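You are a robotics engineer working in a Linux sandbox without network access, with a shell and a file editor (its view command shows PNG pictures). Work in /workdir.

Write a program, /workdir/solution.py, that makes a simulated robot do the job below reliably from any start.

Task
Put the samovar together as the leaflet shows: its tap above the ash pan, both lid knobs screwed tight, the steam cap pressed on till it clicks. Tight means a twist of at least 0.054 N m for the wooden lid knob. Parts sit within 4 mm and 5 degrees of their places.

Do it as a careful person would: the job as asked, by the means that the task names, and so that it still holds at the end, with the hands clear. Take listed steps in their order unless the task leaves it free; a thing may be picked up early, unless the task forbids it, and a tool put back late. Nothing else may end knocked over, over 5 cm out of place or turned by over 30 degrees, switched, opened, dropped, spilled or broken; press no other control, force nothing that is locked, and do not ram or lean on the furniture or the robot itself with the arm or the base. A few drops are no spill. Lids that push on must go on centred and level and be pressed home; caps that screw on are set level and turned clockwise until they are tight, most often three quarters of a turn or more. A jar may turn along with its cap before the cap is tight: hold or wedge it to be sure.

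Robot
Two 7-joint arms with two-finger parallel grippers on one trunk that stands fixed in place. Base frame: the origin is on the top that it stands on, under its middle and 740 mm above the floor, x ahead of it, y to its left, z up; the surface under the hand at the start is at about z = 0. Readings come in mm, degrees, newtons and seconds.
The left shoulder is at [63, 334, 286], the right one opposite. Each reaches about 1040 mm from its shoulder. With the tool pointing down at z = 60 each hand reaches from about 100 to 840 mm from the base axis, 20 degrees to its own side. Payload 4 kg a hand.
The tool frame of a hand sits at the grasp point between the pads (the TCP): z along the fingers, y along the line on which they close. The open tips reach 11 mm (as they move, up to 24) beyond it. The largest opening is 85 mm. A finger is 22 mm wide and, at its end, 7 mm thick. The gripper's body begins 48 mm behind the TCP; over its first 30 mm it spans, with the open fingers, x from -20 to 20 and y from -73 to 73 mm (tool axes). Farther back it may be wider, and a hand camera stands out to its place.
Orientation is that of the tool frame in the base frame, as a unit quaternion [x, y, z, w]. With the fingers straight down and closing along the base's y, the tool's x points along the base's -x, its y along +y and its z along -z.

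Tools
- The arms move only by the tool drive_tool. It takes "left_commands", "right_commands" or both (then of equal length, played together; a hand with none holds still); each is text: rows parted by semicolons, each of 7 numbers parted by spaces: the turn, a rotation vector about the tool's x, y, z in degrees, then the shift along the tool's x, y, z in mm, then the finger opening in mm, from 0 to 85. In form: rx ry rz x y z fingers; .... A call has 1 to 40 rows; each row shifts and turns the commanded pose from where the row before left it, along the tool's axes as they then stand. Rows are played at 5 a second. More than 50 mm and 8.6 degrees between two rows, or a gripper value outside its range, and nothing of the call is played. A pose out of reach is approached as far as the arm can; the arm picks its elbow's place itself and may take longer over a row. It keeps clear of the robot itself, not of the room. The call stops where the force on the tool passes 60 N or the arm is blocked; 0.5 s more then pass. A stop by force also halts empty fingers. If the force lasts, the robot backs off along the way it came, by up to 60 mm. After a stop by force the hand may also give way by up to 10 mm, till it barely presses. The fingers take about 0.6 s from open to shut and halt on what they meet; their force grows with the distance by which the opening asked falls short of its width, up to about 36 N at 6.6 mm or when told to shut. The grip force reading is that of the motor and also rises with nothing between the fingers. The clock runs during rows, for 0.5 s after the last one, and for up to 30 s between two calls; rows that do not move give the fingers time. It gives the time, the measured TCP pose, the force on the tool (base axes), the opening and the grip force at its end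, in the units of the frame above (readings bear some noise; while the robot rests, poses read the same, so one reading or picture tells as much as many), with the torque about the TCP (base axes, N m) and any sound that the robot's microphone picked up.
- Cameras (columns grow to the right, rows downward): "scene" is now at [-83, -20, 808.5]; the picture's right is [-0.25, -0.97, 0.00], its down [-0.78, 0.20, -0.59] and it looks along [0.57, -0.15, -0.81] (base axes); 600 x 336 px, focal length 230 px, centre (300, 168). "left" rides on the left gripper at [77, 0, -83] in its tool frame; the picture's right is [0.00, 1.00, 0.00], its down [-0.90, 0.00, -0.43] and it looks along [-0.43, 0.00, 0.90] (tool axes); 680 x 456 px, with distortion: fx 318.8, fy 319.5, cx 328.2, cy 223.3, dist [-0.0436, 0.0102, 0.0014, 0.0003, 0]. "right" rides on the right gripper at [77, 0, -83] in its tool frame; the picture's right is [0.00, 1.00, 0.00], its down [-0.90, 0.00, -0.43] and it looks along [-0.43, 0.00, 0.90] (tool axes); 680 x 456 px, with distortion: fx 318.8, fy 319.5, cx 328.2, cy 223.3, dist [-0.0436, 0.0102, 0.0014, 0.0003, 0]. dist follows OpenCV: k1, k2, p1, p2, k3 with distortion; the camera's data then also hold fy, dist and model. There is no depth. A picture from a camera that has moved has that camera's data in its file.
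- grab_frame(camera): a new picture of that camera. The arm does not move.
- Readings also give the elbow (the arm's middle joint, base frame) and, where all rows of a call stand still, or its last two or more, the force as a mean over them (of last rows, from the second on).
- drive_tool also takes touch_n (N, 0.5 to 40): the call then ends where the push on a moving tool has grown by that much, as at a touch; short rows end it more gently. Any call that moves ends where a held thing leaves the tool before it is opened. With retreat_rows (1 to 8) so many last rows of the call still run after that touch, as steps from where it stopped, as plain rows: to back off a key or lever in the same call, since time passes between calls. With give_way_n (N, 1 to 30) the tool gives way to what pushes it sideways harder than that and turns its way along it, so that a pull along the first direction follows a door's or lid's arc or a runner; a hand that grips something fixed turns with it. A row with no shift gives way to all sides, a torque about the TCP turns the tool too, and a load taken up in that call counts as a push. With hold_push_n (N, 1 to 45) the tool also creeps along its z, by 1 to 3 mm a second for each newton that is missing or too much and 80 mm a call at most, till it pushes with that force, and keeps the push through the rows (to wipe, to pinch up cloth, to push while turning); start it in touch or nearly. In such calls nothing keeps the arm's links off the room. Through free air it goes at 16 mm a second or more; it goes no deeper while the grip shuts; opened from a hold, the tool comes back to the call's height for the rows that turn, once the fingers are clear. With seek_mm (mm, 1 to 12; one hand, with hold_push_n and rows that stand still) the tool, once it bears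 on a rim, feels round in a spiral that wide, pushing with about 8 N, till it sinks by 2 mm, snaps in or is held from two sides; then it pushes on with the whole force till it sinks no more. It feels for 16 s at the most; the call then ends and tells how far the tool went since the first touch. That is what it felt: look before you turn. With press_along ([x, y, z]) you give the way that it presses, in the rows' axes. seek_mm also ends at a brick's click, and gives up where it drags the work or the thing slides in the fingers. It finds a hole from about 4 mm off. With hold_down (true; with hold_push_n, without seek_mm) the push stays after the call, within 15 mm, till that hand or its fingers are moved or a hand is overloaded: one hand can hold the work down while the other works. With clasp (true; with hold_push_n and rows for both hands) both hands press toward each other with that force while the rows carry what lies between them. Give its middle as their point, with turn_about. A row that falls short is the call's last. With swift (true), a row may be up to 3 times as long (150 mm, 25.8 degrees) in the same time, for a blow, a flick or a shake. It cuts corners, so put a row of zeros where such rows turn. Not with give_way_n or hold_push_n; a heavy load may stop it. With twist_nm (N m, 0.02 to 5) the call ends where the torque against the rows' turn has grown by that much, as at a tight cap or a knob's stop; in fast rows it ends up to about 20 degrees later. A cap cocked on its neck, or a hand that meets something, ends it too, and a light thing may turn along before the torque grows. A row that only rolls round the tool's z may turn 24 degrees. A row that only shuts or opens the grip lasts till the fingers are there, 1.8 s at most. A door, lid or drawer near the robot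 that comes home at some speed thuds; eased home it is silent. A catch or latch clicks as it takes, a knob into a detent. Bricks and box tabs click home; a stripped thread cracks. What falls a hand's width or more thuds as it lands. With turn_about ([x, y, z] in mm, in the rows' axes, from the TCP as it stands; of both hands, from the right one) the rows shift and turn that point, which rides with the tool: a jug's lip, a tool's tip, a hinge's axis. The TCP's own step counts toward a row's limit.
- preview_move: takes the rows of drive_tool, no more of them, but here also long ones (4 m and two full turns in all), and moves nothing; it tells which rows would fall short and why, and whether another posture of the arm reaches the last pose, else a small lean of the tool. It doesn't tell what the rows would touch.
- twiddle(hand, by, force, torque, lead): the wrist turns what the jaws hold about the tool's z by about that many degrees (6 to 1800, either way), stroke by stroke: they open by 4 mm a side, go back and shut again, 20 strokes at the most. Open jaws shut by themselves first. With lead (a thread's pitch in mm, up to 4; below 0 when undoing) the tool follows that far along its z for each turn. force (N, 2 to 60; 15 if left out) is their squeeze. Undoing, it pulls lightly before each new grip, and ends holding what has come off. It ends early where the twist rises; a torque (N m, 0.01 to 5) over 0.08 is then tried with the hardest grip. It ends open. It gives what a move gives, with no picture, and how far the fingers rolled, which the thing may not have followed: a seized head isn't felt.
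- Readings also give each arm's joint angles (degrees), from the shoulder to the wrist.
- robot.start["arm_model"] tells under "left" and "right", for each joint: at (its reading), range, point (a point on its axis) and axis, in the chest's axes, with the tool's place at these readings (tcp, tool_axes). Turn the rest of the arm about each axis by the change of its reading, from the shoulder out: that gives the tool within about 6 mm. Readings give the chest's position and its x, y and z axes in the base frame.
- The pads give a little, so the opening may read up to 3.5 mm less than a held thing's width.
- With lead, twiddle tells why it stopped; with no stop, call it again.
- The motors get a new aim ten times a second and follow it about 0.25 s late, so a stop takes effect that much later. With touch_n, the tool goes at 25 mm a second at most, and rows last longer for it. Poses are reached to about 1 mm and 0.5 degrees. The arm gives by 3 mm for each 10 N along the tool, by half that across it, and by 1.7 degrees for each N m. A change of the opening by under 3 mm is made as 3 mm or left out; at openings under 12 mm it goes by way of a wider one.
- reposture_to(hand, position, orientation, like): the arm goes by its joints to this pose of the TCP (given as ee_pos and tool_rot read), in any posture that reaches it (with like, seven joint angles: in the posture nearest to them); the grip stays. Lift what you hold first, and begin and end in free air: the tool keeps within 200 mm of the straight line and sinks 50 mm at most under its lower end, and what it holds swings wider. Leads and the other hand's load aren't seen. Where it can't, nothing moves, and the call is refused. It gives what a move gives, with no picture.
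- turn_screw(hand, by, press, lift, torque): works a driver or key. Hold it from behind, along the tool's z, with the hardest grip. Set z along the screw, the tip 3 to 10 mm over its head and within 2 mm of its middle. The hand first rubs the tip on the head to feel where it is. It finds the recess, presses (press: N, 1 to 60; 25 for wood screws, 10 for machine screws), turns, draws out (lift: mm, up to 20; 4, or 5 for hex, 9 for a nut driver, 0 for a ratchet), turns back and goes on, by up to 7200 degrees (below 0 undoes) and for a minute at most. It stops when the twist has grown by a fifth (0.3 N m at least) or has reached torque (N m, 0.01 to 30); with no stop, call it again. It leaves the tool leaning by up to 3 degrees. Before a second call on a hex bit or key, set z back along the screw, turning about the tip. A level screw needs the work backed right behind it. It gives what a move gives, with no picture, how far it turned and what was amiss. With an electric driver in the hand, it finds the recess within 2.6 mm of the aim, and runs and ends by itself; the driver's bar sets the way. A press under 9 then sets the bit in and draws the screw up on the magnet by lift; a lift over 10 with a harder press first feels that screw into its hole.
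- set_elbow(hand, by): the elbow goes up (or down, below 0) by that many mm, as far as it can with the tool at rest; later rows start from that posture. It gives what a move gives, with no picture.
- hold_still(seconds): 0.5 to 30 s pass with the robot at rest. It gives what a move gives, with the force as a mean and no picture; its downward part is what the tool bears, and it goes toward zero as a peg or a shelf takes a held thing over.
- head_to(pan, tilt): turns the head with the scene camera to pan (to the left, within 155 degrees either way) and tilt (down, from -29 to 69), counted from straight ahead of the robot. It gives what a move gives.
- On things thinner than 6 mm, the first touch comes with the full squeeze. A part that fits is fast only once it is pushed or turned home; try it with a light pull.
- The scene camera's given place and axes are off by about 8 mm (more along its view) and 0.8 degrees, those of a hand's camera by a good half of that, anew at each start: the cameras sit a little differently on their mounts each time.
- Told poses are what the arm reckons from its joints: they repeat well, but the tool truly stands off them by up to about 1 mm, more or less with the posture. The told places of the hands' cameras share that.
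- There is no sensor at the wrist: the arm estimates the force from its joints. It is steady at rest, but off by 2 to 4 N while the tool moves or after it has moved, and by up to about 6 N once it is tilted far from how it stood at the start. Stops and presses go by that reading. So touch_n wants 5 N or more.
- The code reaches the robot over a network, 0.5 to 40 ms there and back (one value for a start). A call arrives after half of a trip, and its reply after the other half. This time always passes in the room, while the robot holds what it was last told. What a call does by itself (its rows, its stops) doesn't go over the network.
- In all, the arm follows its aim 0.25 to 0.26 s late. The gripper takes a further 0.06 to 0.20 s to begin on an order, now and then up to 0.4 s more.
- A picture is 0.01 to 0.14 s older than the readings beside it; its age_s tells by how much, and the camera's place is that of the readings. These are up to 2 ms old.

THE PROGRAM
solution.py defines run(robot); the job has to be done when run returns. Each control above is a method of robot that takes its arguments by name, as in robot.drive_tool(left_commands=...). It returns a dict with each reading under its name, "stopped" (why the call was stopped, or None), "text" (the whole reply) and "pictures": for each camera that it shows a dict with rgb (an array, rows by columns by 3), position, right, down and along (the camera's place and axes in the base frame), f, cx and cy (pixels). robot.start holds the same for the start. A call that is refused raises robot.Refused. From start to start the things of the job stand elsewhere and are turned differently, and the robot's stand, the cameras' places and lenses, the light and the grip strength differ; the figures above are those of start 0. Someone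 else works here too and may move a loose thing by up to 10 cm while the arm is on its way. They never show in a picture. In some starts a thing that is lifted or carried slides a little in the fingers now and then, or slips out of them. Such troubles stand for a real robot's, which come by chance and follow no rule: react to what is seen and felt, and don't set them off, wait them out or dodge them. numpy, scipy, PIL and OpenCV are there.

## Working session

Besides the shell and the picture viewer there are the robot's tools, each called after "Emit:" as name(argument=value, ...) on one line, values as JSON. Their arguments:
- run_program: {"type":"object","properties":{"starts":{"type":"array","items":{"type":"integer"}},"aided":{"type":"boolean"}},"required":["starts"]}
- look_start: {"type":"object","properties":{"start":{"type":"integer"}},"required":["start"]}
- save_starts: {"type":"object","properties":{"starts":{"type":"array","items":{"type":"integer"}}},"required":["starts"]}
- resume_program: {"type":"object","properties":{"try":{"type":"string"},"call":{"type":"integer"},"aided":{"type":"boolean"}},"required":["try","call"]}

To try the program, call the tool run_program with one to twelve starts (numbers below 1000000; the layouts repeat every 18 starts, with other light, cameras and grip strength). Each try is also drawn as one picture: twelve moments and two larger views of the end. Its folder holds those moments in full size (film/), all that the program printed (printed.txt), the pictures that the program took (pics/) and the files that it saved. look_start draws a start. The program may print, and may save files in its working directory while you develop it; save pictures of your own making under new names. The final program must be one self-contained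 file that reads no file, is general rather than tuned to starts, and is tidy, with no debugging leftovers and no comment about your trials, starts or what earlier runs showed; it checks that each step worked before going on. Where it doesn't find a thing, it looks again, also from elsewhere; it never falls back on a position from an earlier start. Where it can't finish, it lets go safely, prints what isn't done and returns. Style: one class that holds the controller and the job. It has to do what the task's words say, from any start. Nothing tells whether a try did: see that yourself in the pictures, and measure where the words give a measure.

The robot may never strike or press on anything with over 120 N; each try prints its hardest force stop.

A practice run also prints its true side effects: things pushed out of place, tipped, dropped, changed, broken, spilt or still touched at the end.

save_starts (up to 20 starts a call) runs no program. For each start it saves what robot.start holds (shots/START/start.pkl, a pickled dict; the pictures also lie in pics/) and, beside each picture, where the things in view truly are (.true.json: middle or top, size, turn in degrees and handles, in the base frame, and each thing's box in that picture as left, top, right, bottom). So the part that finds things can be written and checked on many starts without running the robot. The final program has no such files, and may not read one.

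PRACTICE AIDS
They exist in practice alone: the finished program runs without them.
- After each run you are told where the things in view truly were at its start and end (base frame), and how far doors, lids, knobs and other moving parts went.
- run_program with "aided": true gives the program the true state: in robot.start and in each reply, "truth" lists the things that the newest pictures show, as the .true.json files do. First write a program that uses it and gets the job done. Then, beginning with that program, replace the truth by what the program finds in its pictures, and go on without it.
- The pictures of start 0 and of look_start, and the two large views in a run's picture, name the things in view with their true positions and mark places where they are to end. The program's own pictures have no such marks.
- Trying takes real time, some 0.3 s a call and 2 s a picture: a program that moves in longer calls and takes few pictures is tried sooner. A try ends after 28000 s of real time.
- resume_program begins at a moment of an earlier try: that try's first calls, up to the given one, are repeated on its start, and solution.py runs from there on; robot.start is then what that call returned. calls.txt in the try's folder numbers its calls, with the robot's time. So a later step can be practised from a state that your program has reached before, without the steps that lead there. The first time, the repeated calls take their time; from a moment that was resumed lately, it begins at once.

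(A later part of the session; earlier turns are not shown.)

```bash
cd /workdir; sed -n 1,400p src/f_job.py
```

```text
# ---------------------------------------------------------------- the controller and the job

LARGEST_FIRST = ('boiler', 'lid', 'crown', 'foot', 'teapot', 'teapot lid', 'strainer', 'grate', 'flue pipe', 'ash pan',
                 'knob', 'steam cap', 'tap plug')
LANDMARKS = LARGEST_FIRST[:5]
CONVINCING = {**dict.fromkeys(LARGEST_FIRST, 0.44), 'lid': 0.5, 'ash pan': 0.52, 'teapot lid': 0.57, 'knob': 0.57,
              'steam cap': 0.56, 'tap plug': 0.38}
FASTENED = ('steam cap', 'knob')
HOLSTERED = 'tap plug'
ANGULAR = {'foot': 3, 'tap plug': 6}
STATIONS = [('left', (500, 120)), ('right', (450, -450)), ('right', (540, -170)), ('right', (500, 80)),
            ('right', (220, -140)), ('left', (540, 330)), ('left', (280, 200)), ('right', (250, -560)),
            ('left', (350, 560))]
PECKS = [np.zeros(2)] + [radius * np.array([np.cos(angle), np.sin(angle)]) for radius, count in ((1.1, 5), (2.2, 7))
                         for angle in np.arange(count) * 4 * np.pi / count]
SLANTS = [tilt * upright((0, 0, 0), yaw)[:3, 0]
          for tilt, count in ((0, 1), (5, 8), (10, 8), (20, 12), (32, 18), (45, 24))
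          for yaw in np.arange(count) * 360 / count]
CARRY_HEIGHT = 25
SET_DOWN = 55 * UP
PAN_FRONT = (0, -25.4, 13)
STROKE, KNOB_TORQUE = 60, 0.075
ALLOWED = 0.85
ATTEMPTS = 12


class Setback(Exception):
    """Something went wrong that another attempt may mend."""


class DeadEnd(Exception):
    """The job cannot be finished."""


class SamovarAssembler:
    def __init__(self, robot):
        self.robot, self.state = robot, robot.start
        self.opening = dict.fromkeys(HANDS, 85.0)
        self.aim = {hand: self.tool(hand) for hand in HANDS}
        self.mounts = {hand: Record(change=np.zeros(6), known=False) for hand in HANDS}
        self.parts = {name: Record(name=name, kind=kind, body=body_of(kind), marks=marks_of(kind), pose=None, home=None,
                                   lost=True, seated=name == 'foot', joined=False, level=0.0, decoys=[], tried=[])
                      for name, kind in [('foot', 'foot')] + [(step.name, step.kind) for step in STEPS]}
        for step in STEPS:
            self.parts[step.name].level = self.parts[step.base].level + step.seat[2]
        self.foot = self.parts['foot']
        self.undone = [step.name for step in STEPS]
        self.leaflet = np.zeros((0, 3))
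        self.overview = []
        self.held = self.site = None
        self.started = self.front_known = self.snapped = False

    # ------------------------------------------------------------ moving

    def tool(self, hand):
        pose = frame(self.state[hand + '_ee_pos'])
        pose[:3, :3] = Rotation.from_quat(self.state[hand + '_tool_rot']).as_matrix()
        return pose

    def drive(self, hand, steps, **options):
        """Play steps, each a pose relative to the one before; tells whether the call was stopped."""
        rows = [' '.join('%.3f' % v for v in [*turn_of(s), *s[:3, 3], self.opening[hand]]) for s in steps]
        self.state = self.robot.drive_tool(**{hand + '_commands': ';'.join(rows)}, **options)
        aims = list(accumulate([self.aim[hand], *steps], np.matmul))
        tool, stopped = self.tool(hand), self.state['stopped']
        if stopped and "row's line" in stopped:
            line = unit((aims[-1] - aims[0])[:3, 3])
            nearest = min(aims, key=partial(distance, tool))
            self.aim[hand] = moved(nearest, line * ((tool - nearest)[:3, 3] @ line))
        else:
            self.aim[hand] = tool if stopped or distance(aims[-1], tool) > 3 else aims[-1]
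        for sound in re.findall(r'\b(snap|click|pop)\b', ' '.join(re.findall(r'heard:(.*)', self.state['text']))):
            self.snapped = sound != 'pop'
        return stopped

    def glide(self, hand, goal, pace=25.0, **options):
        """Move straight to a pose nearby, by so many mm a row; tells whether the call was stopped."""
        change = inverse(self.aim[hand]) @ goal
        shift, turn = change[:3, 3], turn_of(change)
        count = int(np.clip(np.ceil(max(np.linalg.norm(shift) / pace, np.linalg.norm(turn) / 8.4) - 0.01), 0, 39))
        poses = [frame(shift * share, turn * share) for share in np.linspace(0, 1, count + 1)]
        return self.drive(hand, [inverse(a) @ b for a, b in zip(poses, poses[1:])] + [np.eye(4)], **options)

    def jaws(self, hand, opening):
        self.opening[hand] = opening
        self.drive(hand, [np.eye(4)])
        return self.state[hand + '_width']

    def roll(self, hand, angle):
        """Turn the last joint by an angle."""
        count = min(int(abs(angle) // 8.4) + 1, 39)
        if self.drive(hand, [frame(turn=UP * angle * SENSE[hand][6] / count)] * count + [np.eye(4)]):
            raise Setback('the wrist was stopped')

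    def known(self, *ignored):
        """The separate parts whose places are known, but for the one in hand."""
        return [part for part in self.parts.values() if not part.lost and not part.joined
                and not any(part is other for other in (*ignored, self.held and self.held.part))]

    def obstacles(self, *ignored):
        """A search tree of points on the things around, and on the robot's posts."""
        things = [carry(part.pose, part.body.skin) for part in self.known(*ignored)]
        return cKDTree(np.vstack([self.leaflet, POSTS, *things]), balanced_tree=False)

    def hand_points(self, hand, pose):
        """Points on the hand and on its load."""
        points = hand_body(round(self.state[hand + '_width'])).rough
        if self.held and self.held.hand == hand:
            points = np.vstack([points, carry(self.held.pose, self.held.part.body.rough)])
        return carry(pose, points)

    def room_at(self, hand, angles, obstacles):
        """How much room the arm, its hand and their load have at these angles, up to 40 mm."""
        pose, links = arm_at(hand, angles)
        points = self.hand_points(hand, pose)
        return min(40, points[:, 2].min() - 8, obstacles.query(points, distance_upper_bound=40)[0].min(),
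                   obstacles.query(links[4:], distance_upper_bound=105)[0].min() - 65)

    def first_free(self, hand, poses, room):
        """The first of the poses that is within reach and leaves that much room, or None."""
        obstacles = self.obstacles()
        for pose in poses:
            angles, margin = joint_angles(hand, pose)
            if margin > 4 and self.room_at(hand, angles, obstacles) >= room:
                return pose
        return None

    def sidestep(self, hand, pose, least):
        """The nearest pose on the same level from which the hand and its load can go straight up with that much room."""
        obstacles, points = self.obstacles(), self.hand_points(hand, pose)

        def room(start, end):
            return min(obstacles.query(points + shift, distance_upper_bound=20)[0].min()
                       for shift in spaced(start, end, 6))

        if room(0 * UP, 250 * UP) < least:
            least = min(least, 0.8 * room(0 * UP, UP))
            for far, yaw in product((15, 30, 50, 75, 110), range(0, 360, 20)):
                shift = far * upright((0, 0, 0), yaw)[:3, 0]
                if (room(0 * UP, shift) >= least and room(shift, shift + 250 * UP) > 15
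                        and joint_angles(hand, moved(pose, shift))[1] > 4):
                    return moved(pose, shift)
        return pose

    def postures_out(self, hand, angles):
        """The posture and ever higher ones, after a step to the side if something overhangs it."""
        pose = arm_at(hand, angles)[0]
        aside = self.sidestep(hand, pose, 14)
        postures = higher_postures(hand, angles)
        return postures if aside is pose else [postures[0], *higher_postures(hand, joint_angles(hand, aside)[0])]

    def way_to(self, hand, goal, rises=(9, 9), least=8, climb=higher_postures):
        """Postures that lead to a pose, by way of as few higher ones as the things around allow; None if none do."""
        here, (there, margin) = np.array(self.state[hand + '_joint angles']), joint_angles(hand, goal)
        if margin < 1:
            return None
        obstacles = self.obstacles()
        ample = min(28, 0.7 * self.room_at(hand, here, obstacles), 0.7 * self.room_at(hand, there, obstacles))
        ups, downs = climb(hand, here), climb(hand, there)

        @lru_cache(maxsize=None)
        def is_clear(a, b, needed):
            return all(self.room_at(hand, angles, obstacles) >= needed for angles in postures_between(a, b))

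        ways = [[*ups[:up + 1:max(up * direct, 1)], *between, *downs[down::-max(down * direct, 1)]]
                for up, down in sorted(product(*map(range, rises)), key=sum) for direct in (1, 0)
                for between in wrist_first_or_last(ups[up], downs[down])]
        return next((way for needed in (ample, min(ample, least)) for way in ways
                     if all(is_clear(a, b, needed) for a, b in zip(way, way[1:]))), None)

    def follow(self, hand, way, goal):
        for before, angles in zip(way, way[1:]):
            if before[:6] == angles[:6]:
                self.roll(hand, angles[6] - before[6])
            else:
                self.reposture(hand, goal if angles is way[-1] else arm_at(hand, angles)[0], angles)
            self.feel_load()

    def travel(self, hand, goal):
        way = self.way_to(hand, goal) or self.way_to(hand, goal, climb=self.postures_out)
        if way is None:
            raise Setback('there is no clear way')
        self.follow(hand, way, goal)
        self.glide(hand, goal)

    def carry_low(self, hand, goal):
        """Take the load towards a high goal for as far as it can go just over the table, where it can't fall far."""
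        back = (self.aim[hand] - goal)[:3, 3]
        for rises, share in product((0, 1), (0, 0.12, 0.24, 0.36, 0.48, 0.6, 0.72)):
            stop = moved(goal, back * [share, share, 1] + 60 * rises * UP)
            useful = np.linalg.norm(back[:2]) * (1 - share) > 50 and stop[2, 3] < goal[2, 3] - 30
            if useful and self.first_free(hand, [raised(stop, 20)], 40) is not None:
                way = self.way_to(hand, stop, (rises + 1, 1), 15)
                if way:
                    return self.follow(hand, way, stop)

    def reposture(self, hand, pose, angles, halvings=2):
        """Go to a posture by the joints; in halves, where the whole swing is refused."""
        try:
            self.state = self.robot.reposture_to(hand=hand, position=pose[:3, 3].tolist(), like=list(angles),
                                                 orientation=Rotation.from_matrix(pose[:3, :3]).as_quat().tolist())
        except self.robot.Refused:
            if not halvings:
                raise
            halfway = (np.add(self.state[hand + '_joint angles'], angles) / 2).tolist()
            self.reposture(hand, arm_at(hand, halfway)[0], halfway, halvings - 1)
            return self.reposture(hand, pose, angles, halvings - 1)
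        self.aim[hand] = self.tool(hand) if self.state['stopped'] else pose
        if self.state['stopped']:
            self.feel_load()
            raise Setback('the arm was stopped')

    def park(self, hand):
        goal = pointing_down((300, 540 * np.sign(SHOULDER[hand][1]), 380), 180)
        if distance(self.tool(hand), goal) > 20:
            self.travel(hand, goal)

    def rise_to(self, height):
        for hand in HANDS:
            poses = [arm_at(hand, angles)[0] for angles in higher_postures(hand, self.state[hand + '_joint angles'])]
            if poses[0][2, 3] < height - 5:
                self.glide(hand, next((pose for pose in poses if pose[2, 3] > height - 5), poses[-1]))

    def make_way_for(self, hand):
        self.park(HANDS[hand == HANDS[0]])

    # ------------------------------------------------------------ seeing

    def look(self, hand):
        change, tool = self.mounts[hand].change, self.tool(hand)
        picture = {**self.robot.grab_frame(camera=hand)['pictures'][hand], 'position': carry(tool, CAMERA)}
        view = make_view(picture, frame(change[:3], change[3:]))
        view.hand, view.tool = hand, tool
        view.screens = [(hand_body(round(self.state[hand + '_width'])), tool)]
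        view.free = free_pixels(view)
        if self.held and self.held.hand == hand:
            self.see_load(view)
            view.screens.append((self.held.part.body, self.held.part.pose))
        return view

    def look_all_round(self, hand, spot):
        """Four views from high over a spot, with the wrist turned on between them."""
        self.make_way_for(hand)
        rolls = np.array([-135, -45, 45, 135]) * (1 if self.state[hand + '_joint angles'][6] < 0 else -1)
        inward = unit(SHOULDER[hand][:2] - spot)
        choices = (joint_angles(hand, pointing_down((*(spot + inward * nearer), height), 180))
                   for nearer in range(0, 600, 40) for height in (max(335, self.stack_top() + 65), 335))
        obstacles = self.obstacles()
        angles = next((angles for angles, margin in choices if margin > 8 and
                       all(self.room_at(hand, [*angles[:6], roll], obstacles) >= 35 for roll in rolls)), None)
        if angles is None:
            return []
        self.opening[hand] = 85
        self.travel(hand, arm_at(hand, [*angles[:6], rolls[0]])[0])
        views = [self.look(hand)]
        for turn in np.diff(rolls):
            self.roll(hand, turn)
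            views.append(self.look(hand))
        return views

    def look_at(self, hand, point, away, sides, lean):
        """Slanting views of a point, from at least so far away and from about these bearings."""
        views = []
        for side in sides:
            choices = product((0, 20, -20, 40, -40), (0, 40, 95), (lean, lean + 10, lean - 15))
            pose = self.first_free(hand, (looking_at(point, away + more, side + 180 + turn, slant)
                                          for turn, more, slant in choices), 30)
            if pose is not None:
                self.travel(hand, pose)
                views.append(self.look(hand))
        return views

    def look_from(self, hand, part, sides, lean):
        """Slanting views of a part from close by."""
        top = carry(part.pose, part.body.rough)[:, 2].max()
        point = np.r_[part.pose[:2, 3], max(top - 25, (top + part.pose[2, 3]) / 2)]
        return self.look_at(hand, point, 175 + 0.4 * np.ptp(part.body.rough[:, 0]), sides, lean)

    def scenery(self, *ignored):
        return [(part.body, part.pose) for part in self.known(*ignored)]

    def measure(self, part, views, leeway, reach):
        """Fit a part's pose to the views, within a reach of where it is thought to be and however it may be turned."""
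        others, spans = self.scenery(part), dict(x=(reach, 1.5), y=(reach, 1.5))
        pose = likeliest(views, part.body, part.pose, spans, others)
        if part.marks:
            pose = likeliest(views, part.marks, pose, dict(yaw=(40, 1)), [*others, (part.body, pose)], pose)
        found = fit([track(part.body, pose, leeway)], views, others, FINE)
        if part.kind in ANGULAR:
            pose = likeliest(views, part.body, part.pose, dict(spans, yaw=(42, ANGULAR[part.kind])), others)
            spun = fit([track(part.body, pose, leeway)], views, others, FINE)
            found = spun if spun.score > found.score + 0.1 * part.seated else found
        found.sure = found.score > (0.6 if part.seated and part.kind in FASTENED else 0.8) * CONVINCING[part.kind]
        return found

    def place(self, part, pose):
        """Note a part's new pose, and move what sits on it along."""
        for step in STEPS:
            rider = self.parts[step.name]
            if step.base == part.name and rider.seated:
                self.place(rider, pose @ inverse(part.pose) @ rider.pose)
        part.pose = pose

    def note_seated(self, part, pose):
        self.place(part, upright((*pose[:2, 3], part.level), yaw_of(pose)))

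    def calibrate(self, hand, views):
        """Find how the camera sits on the hand, from views of the larger parts from several sides."""
        mount, views = self.mounts[hand], [view for view in views if view.hand == hand]
        parts = [part for part in self.known() if part.kind in LANDMARKS]
        if not views:
            return
        things = ([(part.body, part.pose) for part in parts]
                  or [(body_of(kind), rough_place(views, kind)) for kind in ('lid', 'crown')])
        tracks = [track(body, pose, STANDING * (0.4 if parts else 1.5)) for body, pose in things]
        fit(tracks, views, scales=(() if mount.known else (18, 8, 4)) + FINE, mount=mount)
        mount.known = max(thing.score for thing in tracks) > 0.5
        if not mount.known:
            mount.change = np.zeros(6)
            for view in views:
                view.pose = view.told

    def search(self, parts, views, bar=1.0):
        """Look for these parts all over the table; once the work has begun, they may lie anywhere and anyhow."""
        for part in parts:
            part.lost = True
        views = [view for view in views if self.mounts[view.hand].known]
        if not views:
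            return
        area = area_under(views)
        level = lru_cache(maxsize=None)(partial(level_edges, views, area))
        for part in sorted(parts, key=lambda part: LARGEST_FIRST.index(part.kind)):
            others, fits = self.scenery(), []
            taken = cKDTree(np.vstack([carry(pose, body.skin)[:, :2] for body, pose in others] + [(9e3, 9e3)]))
            overlap = 0.7 if self.started and part.kind in FASTENED else 0.2
            floors = [part.level] if part.seated else [BOARD, 0] if self.started else [BOARD]
            for rest, floor in product(rests_of(part.kind) if self.started and not part.seated else [STANDS], floors):
                points = carry(resting(part.kind, rest), part.body.rough)
                clear = (spot for spot, match in peaks(*outline_map(level, part.kind, floor, rest), area, floor, 25)
                         if match > 0.1 and np.mean(taken.query(carry(spot, points)[:, :2])[0] < 3) < overlap
                         and misses_at(part, spot) < 2)
                for spot in islice(clear, 6 if self.started else 4):
                    near = [view for view in views if np.linalg.norm((view.pose - spot)[:2, 3]) < 330]
                    fits.append(settle(near, part.kind, rest, spot, others))
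                if floor == floors[-1] and any(map(is_plain, fits)):
                    break
            best = max(fits, key=lambda found: found.score * min(found.seen, 50), default=None)
            if best and best.score > bar * CONVINCING[part.kind] and best.seen > 40:
                part.pose, part.lost = best.pose, False

    def examine(self, part):
        """Look at a part that was found again from close by, to tell just how it rests."""
        spot = middle_of(part)
        hand, others, fits = self.nearest_hand(spot), self.scenery(part), []
        side = bearing(spot, SHOULDER[hand])
        self.make_way_for(hand)
        views = self.look_from(hand, part, (side - 65, side + 65), -15)
        for rest, floor in product(rests_of(part.kind), (BOARD, 0)):
            lying = resting(part.kind, rest)
            for yaw in range(0, 360, 30) if rest.tilt % 180 or part.kind in ('ash pan', 'tap plug') else [0]:
                base, spans = upright((*spot, floor), yaw), dict(x=(6, 2), y=(6, 2), yaw=(15, 7.5))
                base = likeliest(views, part.body, base @ lying, spans, others, base) @ inverse(lying)
                fits.append(settle(views, part.kind, rest, base, others))
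            if floor == 0 and any(map(is_plain, fits)):
                break
        level = max(fits, key=lambda found: found.score)
        askew = fit([track(part.body, level.pose, ASKEW, frame(carry(level.pose, part.body.rough.mean(0))))],
                    views, others, (3, 3, 2, 2, 1.5, 1.5, 1, 1, 0.8))
        best = askew if askew.score > 1.08 * level.score else level
        if best.score > 0.8 * CONVINCING[part.kind]:
            part.pose = best.pose
        elif views:
            part.decoys.append(spot)
            part.lost = True
        return best

    def tour(self, stations):
        """Look from one station after another, and tell after each what has been seen so far."""
        self.overview = []
        for hand, spot in stations:
            self.overview += self.look_all_round(hand, np.array(spot))
            yield self.overview

    def survey(self):
        """Find the parts, how the cameras sit on the hands, and where the leaflet stands."""
        self.rise_to(335)
        for views in islice(self.tour(STATIONS), 3, None):
            for kinds in (LANDMARKS, LARGEST_FIRST):
                for hand in HANDS:
                    self.calibrate(hand, views)
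                self.search([part for part in self.parts.values() if part.kind in kinds], views)
            if not len(self.leaflet):
                self.leaflet = leaflet_face([view for view in views if self.mounts[view.hand].known])
            if not any(part.lost for part in self.parts.values()):
                break
        if not any(mount.known for mount in self.mounts.values()):
            raise DeadEnd('the kit cannot be found')
        for part in self.known(self.foot):
```

```bash
cd /workdir; sed -n 400,760p src/f_job.py
```

```text
        for part in self.known(self.foot):
            part.home = None if part.kind == HOLSTERED else part.pose
        self.site, self.started = self.foot.pose, True

    def find_again(self, part):
        """Search for a part that is not where it was, from over that place first, then also for fainter signs of it."""
        stations = [*STATIONS[1:], STATIONS[0]]
        if part.pose is not None:
            spot = part.pose[:2, 3]
            hand = self.nearest_hand(spot)
            stations[:0] = [(hand, spot + nearer * unit(SHOULDER[hand][:2] - spot)) for nearer in (0, 130)]
        for views in self.tour(stations):
            for _ in range(3):
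                self.search([part], views[-16:], 1 if len(views) < 12 or part.seated else 0.8)
                if part.lost:
                    break
                if not part.seated:
                    self.examine(part)
                if not part.lost:
                    return
        raise DeadEnd('the %s cannot be found' % part.name)

    def find_samovar_again(self):
        """Find the samovar after it was moved, by the topmost of its larger parts."""
        stack = [part for part in self.parts.values() if part.seated]
        anchor = [part for part in stack if part.kind in LANDMARKS][-1]
        before = anchor.pose
        self.rise_to(self.stack_top() + 65)
        for part in stack:
            part.lost = True
        self.find_again(anchor)
        for part in stack:
            part.lost = False
        self.front_known = len(stack) > 1
        if self.front_known:
            shift, anchor.pose = (anchor.pose - before)[:3, 3], before
            self.place(self.foot, moved(self.foot.pose, shift))
            self.review()

    def review(self):
        """Measure anew, from two sides, where the samovar stands and how its parts face."""
        boiler, spot = self.parts['boiler'], self.foot.pose[:2, 3]
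        hand, front = self.nearest_hand(spot), yaw_of(self.foot.pose) - 90
        self.make_way_for(hand)
        views = self.look_at(hand, np.r_[spot, 120 if boiler.seated else 50], 280, (front - 55, front + 55), -18)
        found = self.measure(boiler, views, LOOSELY_SEATED, 30) if boiler.seated else None
        reach = 6 if found and found.sure else 21
        if found and found.sure:
            self.place(self.foot, moved(self.foot.pose, (found.pose - boiler.pose)[:3, 3] * [1, 1, 0]))
        for part in self.stack():
            if part.kind in ('foot', 'boiler', 'tap plug', 'lid'):
                found = self.measure(part, views, ON_ITS_LEVEL, reach if part is self.foot else 3)
                if found.sure:
                    self.note_seated(part, found.pose)
                elif part is self.foot:
                    self.lose(part, 'the samovar has been moved')

    def lose(self, part, reason):
        """Give up a part's place; if it is built in, that goes for the whole samovar."""
        (self.foot if part.seated else part).lost = True
        raise Setback(reason)

    def miss(self, part):
        """Lose a part that is not at its place, and distrust what looks like it there."""
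        if not part.seated:
            part.decoys.append(middle_of(part))
        self.lose(part, 'it is not where it was')

    def nearest_hand(self, spot):
        hands = [hand for hand in HANDS if self.mounts[hand].known]
        return min(hands, key=lambda hand: np.linalg.norm(SHOULDER[hand][:2] - spot))

    def sides_of_foot(self):
        return [turned_by(self.foot.pose, turn) for turn in range(0, 360, 90)]

    def find_front(self):
        """Turn the foot's frame so that its front is the wall with the recess for the ash pan."""
        hand = self.nearest_hand(self.foot.pose[:2, 3])
        self.make_way_for(hand)

        def contrast(side, views):
            values = [value for view in views if (value := recess_contrast(view, side)) is not None]
            return np.median(values) if values else 0.1 - 0.02 * side[0, 1]

        seen = []
        for side in sorted(self.sides_of_foot(), key=lambda side: -contrast(side, self.overview)):
            self.foot.pose = side
            views = self.look_from(hand, self.foot, [yaw_of(side) - 90], -28)
            found = self.measure(self.foot, views, ON_ITS_LEVEL, 4.5)
            if views and not found.sure:
                self.lose(self.foot, 'the foot has been moved')
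            seen.append((contrast(found.pose, views), found.pose))
            if seen[-1][0] > 0.22:
                break
        self.foot.pose, self.front_known = max(seen, key=lambda pair: pair[0])[1], True

    # ------------------------------------------------------------ choosing grips

    def stack(self):
        return [part for part in self.known() if part.seated]

    def stack_top(self):
        return max(part.level + part.body.rows[:, 2].max() for part in self.parts.values() if part.seated)

    def goal_of(self, step):
        """Where a part belongs: on its base, and halfway true to the foot as far as it has play there."""
        base, foot = self.parts[step.base].pose, self.foot.pose
        spot = carry(upright(base[:3, 3], yaw_of(base)), step.seat)
        spot[:2] += np.clip((foot[:2, 3] - spot[:2]) / 2, -step.play, step.play)
        return upright(spot, yaw_of(foot) + yaw_of(inverse(foot) @ base) / 2 * (step.base == 'boiler'))

    def option(self, hand, pose, opening, obstacles, lead, floor):
        """How awkward it is to reach the pose from a lead away (infinite if it can't be), and the wrist's angle."""
        room = room_over(floor, pose, opening)
        for shift in (0, 20 * UP, 40 * UP, lead):
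            if room >= 2.5:
                points = carry(moved(pose, shift), hand_body(round(opening)).skin[::3])
                room = min(room, obstacles.query(points, distance_upper_bound=room)[0].min())
        angles, margin = joint_angles(hand, pose) if room >= 2.5 else (None, 0)
        if margin < 4:
            return np.inf, 0
        higher, higher_margin = joint_angles(hand, moved(pose, lead))
        margin, room = min(margin, higher_margin), min(room, obstacles.query(arm_at(hand, angles)[1][4:])[0].min() - 75)
        if margin < 4 or room < 2.5 or np.abs(angles - higher).max() > 60:
            return np.inf, 0
        return 40 / room + 40 / min(margin, 25), angles[6]

    def plan(self, step, start, goal, lead):
        """The hand, the grip and the turns of start and goal with which a part is best moved; None if there is none."""
        part, best = self.parts[step.name], Record(cost=np.inf)
        obstacles, floors = self.obstacles(part), [floor_under(step.kind, pose) for pose in (start, goal)]
        wrist_range = 120 if step.kind == 'knob' and goal[2, 3] > 100 else 180
        for grip, hand in product(sorted(step.grips, key=lambda grip: grip.cost), HANDS):
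            basic = grip.cost + 4 * (self.tool(hand)[1, 3] * np.sign(SHOULDER[hand][1]) > 500)
            if basic + 8.5 >= best.cost or not self.mounts[hand].known:
                continue
            spins = [spin for spin in step.spins
                     if room_over(floors[1], turned_by(goal, spin) @ grip.pose, grip.release) >= 2.5]
            picks = []
            for turn in step.alike if spins else ():
                pose, above = turned_by(start, turn) @ grip.pose, approach(step, grip, turned_by(start, turn))
                cost, wrist = self.option(hand, pose, grip.opening, obstacles, above, floors[0])
                repeats = sum(np.abs((pose - tried) / [0.1, 0.1, 0.1, 8]).max() < 1 for tried in part.tried)
                picks.append((turn, cost + 4 ** repeats - 1, wrist))
            drops = [(spin, *self.option(hand, turned_by(goal, spin) @ grip.pose, grip.release, obstacles, lead,
                                         floors[1]))
                     for spin in spins if min(pick[1] for pick in picks) < np.inf]
            for (turn, taking, first), (spin, placing, second) in product(picks, drops):
                rolling = abs(first - self.state[hand + '_joint angles'][6]) + abs(second - first) + abs(second) / 2
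                cost = basic + taking + placing + rolling / 150
                if cost < best.cost and abs(second) < wrist_range:
                    best = Record(cost=cost, step=step, hand=hand, grip=grip, turn=turn, spin=spin)
        return best if best.cost < np.inf else None

    def way_of(self, step):
        return self.goal_of(step)[:3, :3] @ step.way

    def lead_of(self, step):
        """From a part's seat to where it hovers clear of the samovar."""
        back = self.way_of(step) * (step.depth + 5) * (step.way[2] == 0)
        return UP * (self.stack_top() + 22 - self.parts[step.name].level) - back

    # ------------------------------------------------------------ taking

    def reach_for(self, plan):
        """Go over the part, make sure of its place, and bring the open fingers to either side of it."""
        part, hand, grip = self.parts[plan.step.name], plan.hand, plan.grip
        part.pose = turned_by(part.pose, plan.turn)
        above = approach(plan.step, grip, part.pose)
        self.make_way_for(hand)
        self.opening[hand] = grip.opening
        part.tried.append(part.pose @ grip.pose)
        self.travel(hand, moved(part.pose @ grip.pose, above))
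        found = self.measure(part, [self.look(hand)], ON_ITS_LEVEL, 12)
        if not found.sure:
            self.miss(part)
        shift, spin = distance(part.pose, found.pose), yaw_of(inverse(part.pose) @ found.pose)
        least = wrap(spin, 360 / len(plan.step.alike)) if part.marks else spin
        self.place(part, turned_by(found.pose, least - spin))
        if shift > 6 or abs(least) > 20:
            raise Setback('it stands a little differently than was thought')
        self.glide(hand, moved(part.pose @ grip.pose, above - 15 * unit(above)), 6)
        if self.glide(hand, part.pose @ grip.pose, 5, touch_n=8):
            raise Setback('the fingers met something')

    def take(self, plan):
        """Grip the part, and note how it sits in the fingers."""
        part, step, hand, grip = self.parts[plan.step.name], plan.step, plan.hand, plan.grip
        self.reach_for(plan)
        width = self.jaws(hand, 0)
        view, pose = self.look(hand), part.pose
        if part.marks and np.linalg.norm(grip.pose[:2, 3]) < 20:
            pose = likeliest([view], part.marks, pose, dict(yaw=(10, 1)), self.scenery(), pose)
        found = fit([track(part.body, pose, [1, 2, 0.2, 1, 0.3, 3], view.tool)], [view], self.scenery(part), FINE)
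        if abs(width - grip.width) > 2.5 or found.score < 0.2:
            self.jaws(hand, grip.opening)
            if width < grip.width - 5:
                self.miss(part)
            raise Setback('the grip is not as it should be')
        in_hand = inverse(view.tool) @ found.pose
        self.held = Record(part=part, step=step, hand=hand, grip=grip, width=width, seen=True, score=np.inf,
                           pose=grip.bias @ in_hand, shown=in_hand, first=in_hand, origin=None)
        shown = self.follow_load(view, (0, dict(z=(3, 1))))
        self.held.shown = self.held.first = inverse(view.tool) @ shown.pose
        self.held.score = shown.score
        in_holder = part.kind == HOLSTERED and tilt_of(found.pose) < 45
        if carry(found.pose, part.body.rough)[:, 2].min() < BOARD + 6 and not in_holder:
            self.held.origin = found.pose

    def feel_load(self):
        held = self.held
        if held and self.state[held.hand + '_width'] < min(held.width - 2, held.width / 2):
            self.let_go()
            self.lose(held.part, 'it slipped out of the fingers')

    def follow_load(self, view, *searches):
        """Fit the load to a view where it was, and where it may have slid or swung to if it no longer fits there."""
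        held, others = self.held, self.scenery()
        body, before, pinch = held.part.body, view.tool @ held.shown, view.tool @ held.grip.pinch
        stayed = fit([track(body, before, SLIDING, pinch)], [view], others, FINE)
        if stayed.score > 0.9 * held.score:
            return stayed
        starts = [likeliest([view], body, moved(before, pinch[:3, 2] * out), spans, others, pinch)
                  for out, spans in searches]
        slid = max((fit([track(body, start, SLIDING, pinch)], [view], others, FINE)
                    for start in (*starts, view.tool @ held.first)), key=lambda found: found.score)
        return slid if (slid.score - stayed.score - 0.04) * min(slid.seen, stayed.seen) > 2 else stayed

    def see_load(self, view):
        """Keep up with a part that has slid or swung in the fingers."""
        self.feel_load()
        held = self.held
        along = held.step.slack / 2 - 4, dict(z=(held.step.slack / 2 + 4, 1), pitch=(27, 1.5))
        found = self.follow_load(view, along, (0, dict(x=(6, 1), pitch=(3, 1.5))))
        shown = inverse(view.tool) @ found.pose
        change = shown @ inverse(held.shown)
        at_pinch = inverse(held.grip.pinch) @ change @ held.grip.pinch
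        credible = found.score > (0.72 if found.seen > 100 else 0.85) * held.score
        if credible and (np.linalg.norm(at_pinch[:3, 3]) > 1.5 or tilt_of(at_pinch) > 2.2):
            held.pose, held.shown = change @ held.pose, shown
        held.part.pose, held.seen = view.tool @ held.pose, found.score > 0.5 * held.score
        return found

    def lift(self):
        """Raise the load clear, drawing it out of its recess first if it is in one."""
        hand, step = self.held.hand, self.held.step
        pose, way = self.tool(hand) @ self.held.pose, self.way_of(step)
        left, bottom = distance(pose, self.goal_of(step)), carry(pose, self.held.part.body.rough)[:, 2].min()
        if way[2] == 0 and left < step.depth:
            self.glide(hand, moved(self.aim[hand], -way * (step.depth + 5 - left)), 4)
        height = BOARD + CARRY_HEIGHT - bottom if bottom < BOARD + 6 else max(35, 12 - step.depth * way[2])
        self.glide(hand, raised(self.aim[hand], height), 8)
        self.feel_load()

    # ------------------------------------------------------------ placing

    def seat_of(self, step, spin):
        """The part's pose when it has been set on its base."""
        return raised(turned_by(self.goal_of(step), spin), step.proud)

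    def bring(self, step, spin):
        """Carry the load to just before its seat, making sure of its base from two sides on the way."""
        held, hand, base = self.held, self.held.hand, self.parts[step.base]
        over_seat = moved(turned_by(self.goal_of(step), spin), self.lead_of(step))
        hover = over_seat @ inverse(held.pose)
        across = unit(hover[:3, 1] * [1, 1, 0])
        off_centre = held.pose[1, 3] if abs(held.pose[1, 3]) > 30 else (self.tool(hand) - hover)[:3, 3] @ across
        across *= np.copysign(55 + 0.55 * np.ptp(held.part.body.rough[:, 0]), off_centre)
        aside = self.first_free(hand, (moved(hover, across * share + UP * more)
                                       for share in (1, 0.7, -1, -0.7) for more in (0, 40, 80)), 15)
        self.carry_low(hand, hover if aside is None else aside)
        self.travel(hand, hover if aside is None else aside)
        views, seen = [self.look(hand)], held.seen
        if self.glide(hand, over_seat @ inverse(held.pose), 20):
            raise Setback('the load met something')
        views.append(self.look(hand))
        found = self.measure(base, views, ON_ITS_LEVEL, 6)
        if not found.sure:
            self.lose(base, 'the samovar has been moved')
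        self.note_seated(base, found.pose)
        if tilt_of(held.part.pose) > 15 or not (seen or held.seen):
            raise Setback('it has turned in the fingers')
        back = UP * (step.way[2] == 0) - self.way_of(step) * (step.depth + 5 - step.proud)
        front = moved(self.seat_of(step, spin), back) @ inverse(held.pose)
        if self.aim[hand][2, 3] > front[2, 3] + 30:
            self.glide(hand, raised(front, 20), 10)
        if self.glide(hand, front, 5, touch_n=8):
            raise Setback('the load met something')

    def insert(self, step, spin):
        """Feel the load into its place and tell how much way is left; on a rim, try again where the rim pushed it."""
        held, hand, level = self.held, self.held.hand, step.way[2] == 0
        seat, way, depth = self.seat_of(step, spin), self.way_of(step), step.depth - step.proud
        sides = np.array([np.cross(way, UP), UP / 2] if level else np.eye(3)[:2])
        lag = ((self.aim[hand] - self.tool(hand)) @ held.pose)[:3, 3]
        lag -= way * (lag @ way)
        pecks, pushed = list(PECKS), np.zeros(2)
        while pecks:
            self.look(hand)
            end = moved(seat, pecks.pop(0) @ sides + lag + 0.9 * UP * level) @ inverse(held.pose)
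            self.glide(hand, moved(end, -way * (depth + 2.5)), 4)
            self.glide(hand, moved(end, way * step.beyond), 2 if level else 1.5, touch_n=step.push)
            pushed += sides @ (((self.tool(hand) - self.aim[hand]) @ held.pose)[:3, 3] + lag)
            self.look(hand)
            short = (seat - held.part.pose)[:3, 3] @ way
            if short < -3.5:
                raise Setback('nothing bears it')
            if short < step.short and tilt_of(inverse(seat) @ held.part.pose) < 6:
                return short
            self.glide(hand, moved(self.aim[hand], -way * (depth + 5 - short)), 4)
            pecks.sort(key=lambda offset: round(np.linalg.norm(offset - 1.5 * pushed), 1))
        raise Setback('it does not go in')

    def let_go(self):
        held, self.held = self.held, None
        self.place(held.part, self.tool(held.hand) @ held.pose)
        self.jaws(held.hand, held.grip.release)

    def withdraw(self, hand):
        """Draw the open fingers off along their length, then rise clear of the things around."""
        self.glide(hand, self.aim[hand] @ frame(-30 * UP), 8)
        aside = self.sidestep(hand, self.aim[hand], 2.5)
        if aside is not self.aim[hand]:
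            self.glide(hand, aside, 6, touch_n=8)
        near = [carry(part.pose, part.body.rough)[:, 2].max() for part in self.known()
                if np.linalg.norm((part.pose - self.aim[hand])[:2, 3]) < 110]
        self.glide(hand, raised(self.aim[hand], max(max(near, default=0) + 55 - self.aim[hand][2, 3], 15)), 15)

    def set_down(self, spot):
        """Put the load on a free spot; just so, unless it has swung too far in the fingers for that."""
        held, hand, pose = self.held, self.held.hand, spot
        if self.first_free(hand, [raised(pose, CARRY_HEIGHT) @ inverse(held.pose)], 5) is None:
            pose = spot @ held.grip.pose @ held.pose
            pose = raised(pose, floor_under(held.part.kind, spot) - carry(pose, held.part.body.rough)[:, 2].min())
        self.travel(hand, raised(pose, CARRY_HEIGHT) @ inverse(held.pose))
        self.look(hand)
        if not self.glide(hand, raised(pose, 9) @ inverse(held.pose), 4, touch_n=8):
            self.glide(hand, raised(pose, -5) @ inverse(held.pose), 1.5, touch_n=5)
        self.feel_load()
        self.let_go()
        held.part.pose = spot
        self.withdraw(hand)

    # ------------------------------------------------------------ fastening

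    def slide_home(self, hand, step):
        """Push the ash pan the rest of its way with the open fingers: lying loose, it cannot wedge."""
        way, front = self.way_of(step), carry(self.goal_of(step), PAN_FRONT)
        left = ((front - carry(self.tool(hand), finger_tips(self.opening[hand]))) @ way).min()
        self.glide(hand, moved(self.aim[hand], way * (left + 2)), 2, touch_n=10)
        self.glide(hand, moved(self.aim[hand], way * -3))

    def screw_tight(self, hand):
        """Turn the knob between the fingers clockwise, a stroke at a time, until it resists twice running.

        A light squeeze drags the lid round least; a firmer one is used if the knob should long have been tight.
        """
        middle, stops = self.aim[hand], 0
        for count in range(48):
            if self.glide(hand, turned_by(raised(middle, -min(0.135 * count, 3.2)), -STROKE / 2)):
                raise Setback('the fingers met something')
```

```bash
cd /workdir; sed -n 760,1090p src/f_job.py
```

```text
                raise Setback('the fingers met something')
            self.state = self.robot.twiddle(hand=hand, by=STROKE, force=6 if count < 28 else 15, torque=KNOB_TORQUE,
                                            lead=1.0)
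            self.aim[hand] = self.tool(hand)
            stops = stops + 1 if self.state['stopped'] else 0
            if stops == 2:
                self.glide(hand, raised(middle, -3))
                return
        raise Setback('it does not get tight')

    def press_home(self, hand, part):
        """Press the cap with the shut finger tips, ever harder, until it snaps on."""
        tips = part.pose[:3, 3] + UP * (np.ptp(part.body.rows[:, 2]) + finger_reach(0))
        pose = pointing_down(tips, heading_of(self.aim[hand]))
        self.glide(hand, self.aim[hand] @ frame(-25 * UP), 8)
        self.jaws(hand, 0)
        self.glide(hand, raised(pose, 9), 4)
        for force in (16, 28, 40, 40):
            self.glide(hand, raised(pose, 2), 4)
            self.glide(hand, raised(pose, -19), 1, touch_n=force)
            if self.snapped:
                return
        raise Setback('it does not click')

    # ------------------------------------------------------------ the job

    def twist(self, step, pose):
        """How far a part is turned on its seat, as far as it can be turned and that shows."""
        if step.alike is ALL_ROUND or step.way[2] == 0:
            return 0
        return wrap(yaw_of(pose) - yaw_of(self.goal_of(step)), 360 / len(step.alike))

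    def misfit(self, step, pose):
        """How far a part stands off its seat, as a share of what is allowed; a twist is mended on the spot."""
        off = inverse(self.goal_of(step)) @ pose
        return max(np.linalg.norm(off[:3, 3] / ((7, 7, 2.5) if step.proud else 4)), tilt_of(off) / 5)

    def inspect(self, step, views):
        """Find a part on or about its seat, level or askew, from two more sides."""
        part, fits = self.parts[step.name], []
        hand = self.nearest_hand(part.pose[:2, 3])
        side = yaw_of(self.foot.pose) - 90
        self.make_way_for(hand)
        self.note_seated(part, part.pose)
        views, level = views + self.look_from(hand, part, (side - 70, side + 70), -15), part.pose
        for slant in SLANTS:
            pace, rise = 2.5 if fits else 1.5, np.linalg.norm(slant) / 3
            spans = dict(x=(12.5 + rise / 2, pace), y=(12.5 + rise / 2, pace), z=(10 + rise / 2, pace))
            part.pose = likeliest(views, part.body, moved(level, (2 + rise) * UP, slant), spans, self.scenery(part))
            fits.append(self.measure(part, views, LOOSELY_SEATED, 1.5))
            if fits[0].sure and self.misfit(step, fits[0].pose) < 0.6:
                break
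        return max(fits, key=lambda found: found.score * (1.08 if found is fits[0] else 1 - tilt_of(found.pose) / 300))

    def confirm(self, step, views):
        """Check that the part sits as it should; where that is in doubt, look at the whole samovar and then at it."""
        part = self.parts[step.name]
        part.pose = upright(self.goal_of(step)[:3, 3], yaw_of(part.pose))
        found = self.measure(part, views, SEATED, 1.5 + step.proud)
        if not found.sure or self.misfit(step, found.pose) > 0.6 or abs(self.twist(step, found.pose)) > 5:
            self.review()
            found = self.inspect(step, views)
        part.pose, part.seated = found.pose, found.sure and self.misfit(step, found.pose) < ALLOWED
        if not found.sure:
            self.lose(part, 'it is not on its seat')
        if not part.seated:
            raise Setback('it does not sit right')
        self.note_seated(part, found.pose)

    def join(self, step):
        """Count what is fastened to a part as pieces of it from now on."""
        base, self.parts[step.name].joined = self.parts[step.base], True
        shapes = SHAPES[base.kind]() + [placed(shape.rows, shape.inside, frame(other.seat)) for other in STEPS
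                                        if self.parts[other.name].joined for shape in SHAPES[other.kind]()]
        base.body, base.marks = solid(shapes), solid(shapes[1:])

    def free_spots(self, part):
        """The places on the boards that the part itself and the larger ones have left, the nearest first."""
        spots = [upright(other.home[:3, 3], yaw_of(part.pose if tilt_of(part.pose) < 45 else other.home))
                 for other in (*self.stack(), part)
                 if other.home is not None and (other is part or np.ptp(other.body.rough[:, 0]) > 60)]
        return sorted(spots, key=partial(distance, part.pose))

    def spot_for_load(self):
        """The nearest free spot on which the hand can stand its load."""
        held = self.held
        spots = [turned_by(spot, spin) for spot in self.free_spots(held.part) for spin in (0, 90, -90, 180)]
        return next((spot for spot in spots if self.first_free(
            held.hand, [raised(spot, CARRY_HEIGHT) @ inverse(held.pose)], 15) is not None), spots[0])

    def plan_move(self, step, start, spot, above=0):
        """A plan for setting a part down at a spot, spun so that it has room there; None if there is none."""
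        part = self.parts[step.name]
        obstacles = self.obstacles(part)
        spins = [spin for spin in step.spins
                 if obstacles.query(carry(turned_by(spot, spin), part.body.rough))[0].min() > 12]
        return self.plan(varied(step, spins=spins), start, raised(spot, above), SET_DOWN) if spins else None

    def move_to(self, spot, plan):
        self.take(plan)
        self.lift()
        self.set_down(turned_by(spot, plan.spin))

    def pass_on(self, step):
        """Move a part to a free spot from which one hand can bring it to its seat."""
        part, goal = self.parts[step.name], self.goal_of(step)
        for spot in self.free_spots(part):
            plan = self.plan(step, spot, goal, self.lead_of(step)) and self.plan_move(step, part.pose, spot)
            if plan:
                self.move_to(spot, plan)
                return self.plan(step, part.pose, goal, self.lead_of(step))
        return None

    def lay_down(self, step, spots):
        """Lay a fallen part on one of the spots so that it can be stood up from there; tells whether that could be."""
        part = self.parts[step.name]
        rest, tipping = rest_at(part.kind, part.pose), [Rest(0, tilt) for tilt in TIPPING.get(part.kind, ())]
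        lower = [then for then in rests_of(part.kind)[1:2] + tipping if then.tilt < rest.tilt + 5 and then != rest]
        astray = all(np.linalg.norm(middle_of(part) - spot[:2, 3]) > 15 for spot in spots)
        for then, spot, turn in product([*lower, rest], spots, (0, 60, -60, 120, -120, 180)):
            inward = bearing(spot[:2, 3], SHOULDER[self.nearest_hand(spot[:2, 3])])
            lying = upright(spot[:3, 3], inward + turn) @ resting(part.kind, then)
            plan = self.plan_move(salvage(step, part.pose, lying), part.pose, lying, 2)
            if plan and (then in tipping or astray and then.tilt > 105 or self.plan_standing(step, lying, spot)):
                self.move_to(lying, plan)
                return True
        return False

    def plan_standing(self, step, pose, spot):
        return self.plan_move(salvage(step, pose, spot), pose, spot, 4)

    def make_room(self, part):
        """Move the nearest loose neighbour of a hemmed-in part to a free spot; tells whether one could be moved."""
        around, loose = cKDTree(carry(part.pose, part.body.skin)), self.known(part, *self.stack())
        gaps = {other.name: around.query(carry(other.pose, other.body.rough))[0].min() for other in loose}
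        for step in sorted((step for step in STEPS if gaps.get(step.name, np.inf) < 50), key=lambda s: gaps[s.name]):
            other = self.parts[step.name]
            for spot in self.free_spots(other):
                plan = distance(spot, part.pose) > 150 and self.plan_move(step, other.pose, spot)
                if plan:
                    self.move_to(spot, plan)
                    return True
        return False

    def return_foot(self):
        """Stand the foot back where it was at first, if it has been moved and is empty; tells whether that was so."""
        spot = upright(self.site[:3, 3], yaw_of(self.foot.pose))
        astray = len(self.stack()) == 1 and distance(spot, self.foot.pose) > 20
        plan = astray and self.plan_move(FOOT, self.foot.pose, spot)
        if plan:
            self.move_to(spot, plan)
        return bool(plan)

    def stand_up(self, step):
        """Stand a fallen or hemmed-in part on a free spot; if no grip allows that, get it a step nearer to that."""
        part = self.parts[step.name]
        spots = self.free_spots(part)
        for spot in spots:
            plan = self.plan_standing(step, part.pose, spot)
            if plan:
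                return self.move_to(spot, plan)
        if not self.lay_down(step, spots) and not self.make_room(part):
            raise DeadEnd('the %s is where no hand can take it' % step.name)
        self.examine(part)
        self.locate(step)

    def assemble(self, step):
        """Bring a part to its seat, or go on from there if it is on it already, and fasten it.

        Gives a view of it afterwards, unless it had to drop the last of its way.
        """
        part, goal = self.parts[step.name], self.goal_of(step)
        plan = self.plan(step, part.pose, goal, self.lead_of(step)) or self.pass_on(step)
        if plan is None:
            if not self.return_foot():
                self.stand_up(step)
            raise Setback('room had to be made first')
        hand, dropped = plan.hand, False
        if step.proud and np.linalg.norm((part.pose - goal)[:3, 3] / (11, 11, step.proud + 2.5)) < 1:
            grip = turned_by(upright(part.pose[:3, 3], yaw_of(goal)), plan.spin) @ plan.grip.pose
            self.make_way_for(hand)
            self.opening[hand] = plan.grip.release
            self.travel(hand, raised(grip, 60))
            self.glide(hand, grip, 5, touch_n=8)
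        else:
            self.take(plan)
            self.lift()
            self.bring(step, plan.spin)
            self.snapped = False
            dropped = self.insert(step, plan.spin) * -step.way[2] > 3.3
            self.let_go()
        if step.kind == 'knob':
            self.screw_tight(hand)
        elif step.kind == 'steam cap':
            self.press_home(hand, part)
        elif step.kind == 'ash pan':
            self.slide_home(hand, step)
        self.withdraw(hand)
        return [] if dropped else [self.look(hand)]

    def put_on(self, step):
        """Do a step of the leaflet, from wherever its part is, and check it; one that fell into place is only felt."""
        part, views = self.parts[step.name], []
        if not part.seated:
            self.locate(step)
            for _ in range(4):
                if rest_at(part.kind, part.pose) != STANDS:
                    self.stand_up(step)
            if step.proud or self.misfit(step, part.pose) > ALLOWED:
                views = self.assemble(step)
            else:
                self.turn_back(step)
            part.seated = True
        self.confirm(step, views)
        if step.proud:
            self.join(step)

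    def is_crooked(self, step):
        """Whether a seated part is turned so far, against its base or the foot, that it has to be turned back."""
        part = self.parts[step.name]
        twist = abs(self.twist(step, part.pose)) if part.seated else 0
        skew = abs(yaw_of(inverse(self.foot.pose) @ self.goal_of(step)))
        return twist > max((2.8 if step.kind == 'tap plug' else 3.4) - skew, 1.5)

    def turn_about(self, hand, axis, angle):
        count, axis = int(np.clip(abs(angle), 2, 39)), inverse(self.aim[hand]) @ axis
        self.drive(hand, [turned_by(axis, angle / count) @ inverse(axis)] * count + [np.eye(4)])

    def turn_back(self, step):
        """Turn a seated part on the spot until it faces as it should; tells whether a hand could get at it."""
        part = self.parts[step.name]
        goal = turned_by(part.pose, -self.twist(step, part.pose))
        as_it_is = varied(step, grips=step.nudges or step.grips, alike=(0,), spins=(0,))
        plan = self.plan(as_it_is, part.pose, goal, 40 * UP)
        if plan is None:
            return False
        if step.nudges:
            self.reach_for(plan)
            twist, gap = self.twist(step, part.pose), (self.state[plan.hand + '_width'] - plan.grip.width) / 2
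            play = np.copysign(np.degrees(gap / np.linalg.norm(plan.grip.pose[:2, 3])), twist)
            self.turn_about(plan.hand, part.pose, -twist - play)
            self.place(part, turned_by(part.pose, -twist))
            self.turn_about(plan.hand, part.pose, play)
        else:
            self.take(plan)
            try:
                self.turn_about(plan.hand, part.pose, -self.twist(step, part.pose))
            finally:
                self.let_go()
        self.withdraw(plan.hand)
        return True

    def square_up(self):
        """Turn back whatever has been dragged round, from the bottom up, until a new look finds nothing more."""
        for _ in range(5):
            self.review()
            if not sum(self.turn_back(step) for step in STEPS if self.is_crooked(step)):
                return

    def recover(self):
        """After a setback: put a load back and get clear."""
        self.feel_load()
        if self.held:
            self.lift()
            self.set_down(self.spot_for_load() if self.held.origin is None else self.held.origin)
        for hand in HANDS:
            if self.room_at(hand, self.state[hand + '_joint angles'], self.obstacles()) < 35:
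                self.withdraw(hand)

    def locate(self, step):
        """Find the step's part if it is lost: on its seat if it was last near that, else anywhere."""
        part, goal = self.parts[step.name], self.goal_of(step)
        near = part.pose is not None and np.linalg.norm((part.pose - goal)[:2, 3]) < 30 + step.depth
        if part.lost and near and not misses_at(part, goal):
            part.pose = upright(goal[:3, 3], yaw_of(part.pose))
            found = self.inspect(step, [])
            part.pose, part.lost = found.pose, not found.sure
        if part.lost:
            self.find_again(part)

    def persist(self, name, action):
        """Try an action until it is done, each time knowing where the samovar stands."""
        for attempt in range(ATTEMPTS):
            try:
                if attempt:
                    self.recover()
                if self.foot.lost:
                    self.find_samovar_again()
                if not self.front_known:
                    self.find_front()
                return action()
            except (Setback, self.robot.Refused) as setback:
                print('Setback with the %s: %s.' % (name, setback))
        self.recover()
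        raise DeadEnd('too many setbacks with the %s' % name)

    def build(self):
        self.survey()
        for step in STEPS:
            self.persist(step.name, partial(self.put_on, step))
            self.undone.remove(step.name)
            if step.name in ('right knob', STEPS[-1].name) or step.name == 'grate' and self.is_crooked(step):
                with suppress(DeadEnd):
                    self.persist('alignment', self.square_up)

    def finish(self):
        """Leave nothing in the hands and take them out of the way."""
        if self.held:
            hand = self.held.hand
            self.glide(hand, raised(self.aim[hand], -(self.tool(hand) @ self.held.pose)[2, 3] - 5), 5, touch_n=6)
            self.let_go()
            self.withdraw(hand)
        for hand in HANDS:
            self.park(hand)

    def run(self):
        for stage in (self.build, self.finish):
            try:
                stage()
            except (DeadEnd, Setback, self.robot.Refused) as reason:
                print('Stopped: %s.' % reason)
        faults = ['the %s is not on' % name for name in self.undone]
        faults += ['the %s is turned' % step.name for step in STEPS
                   if step.name not in self.undone and abs(self.twist(step, self.parts[step.name].pose)) > 5]
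        print('Not done: %s.' % ', '.join(faults) if faults else 'The samovar is assembled.')


def run(robot):
    SamovarAssembler(robot).run()
```

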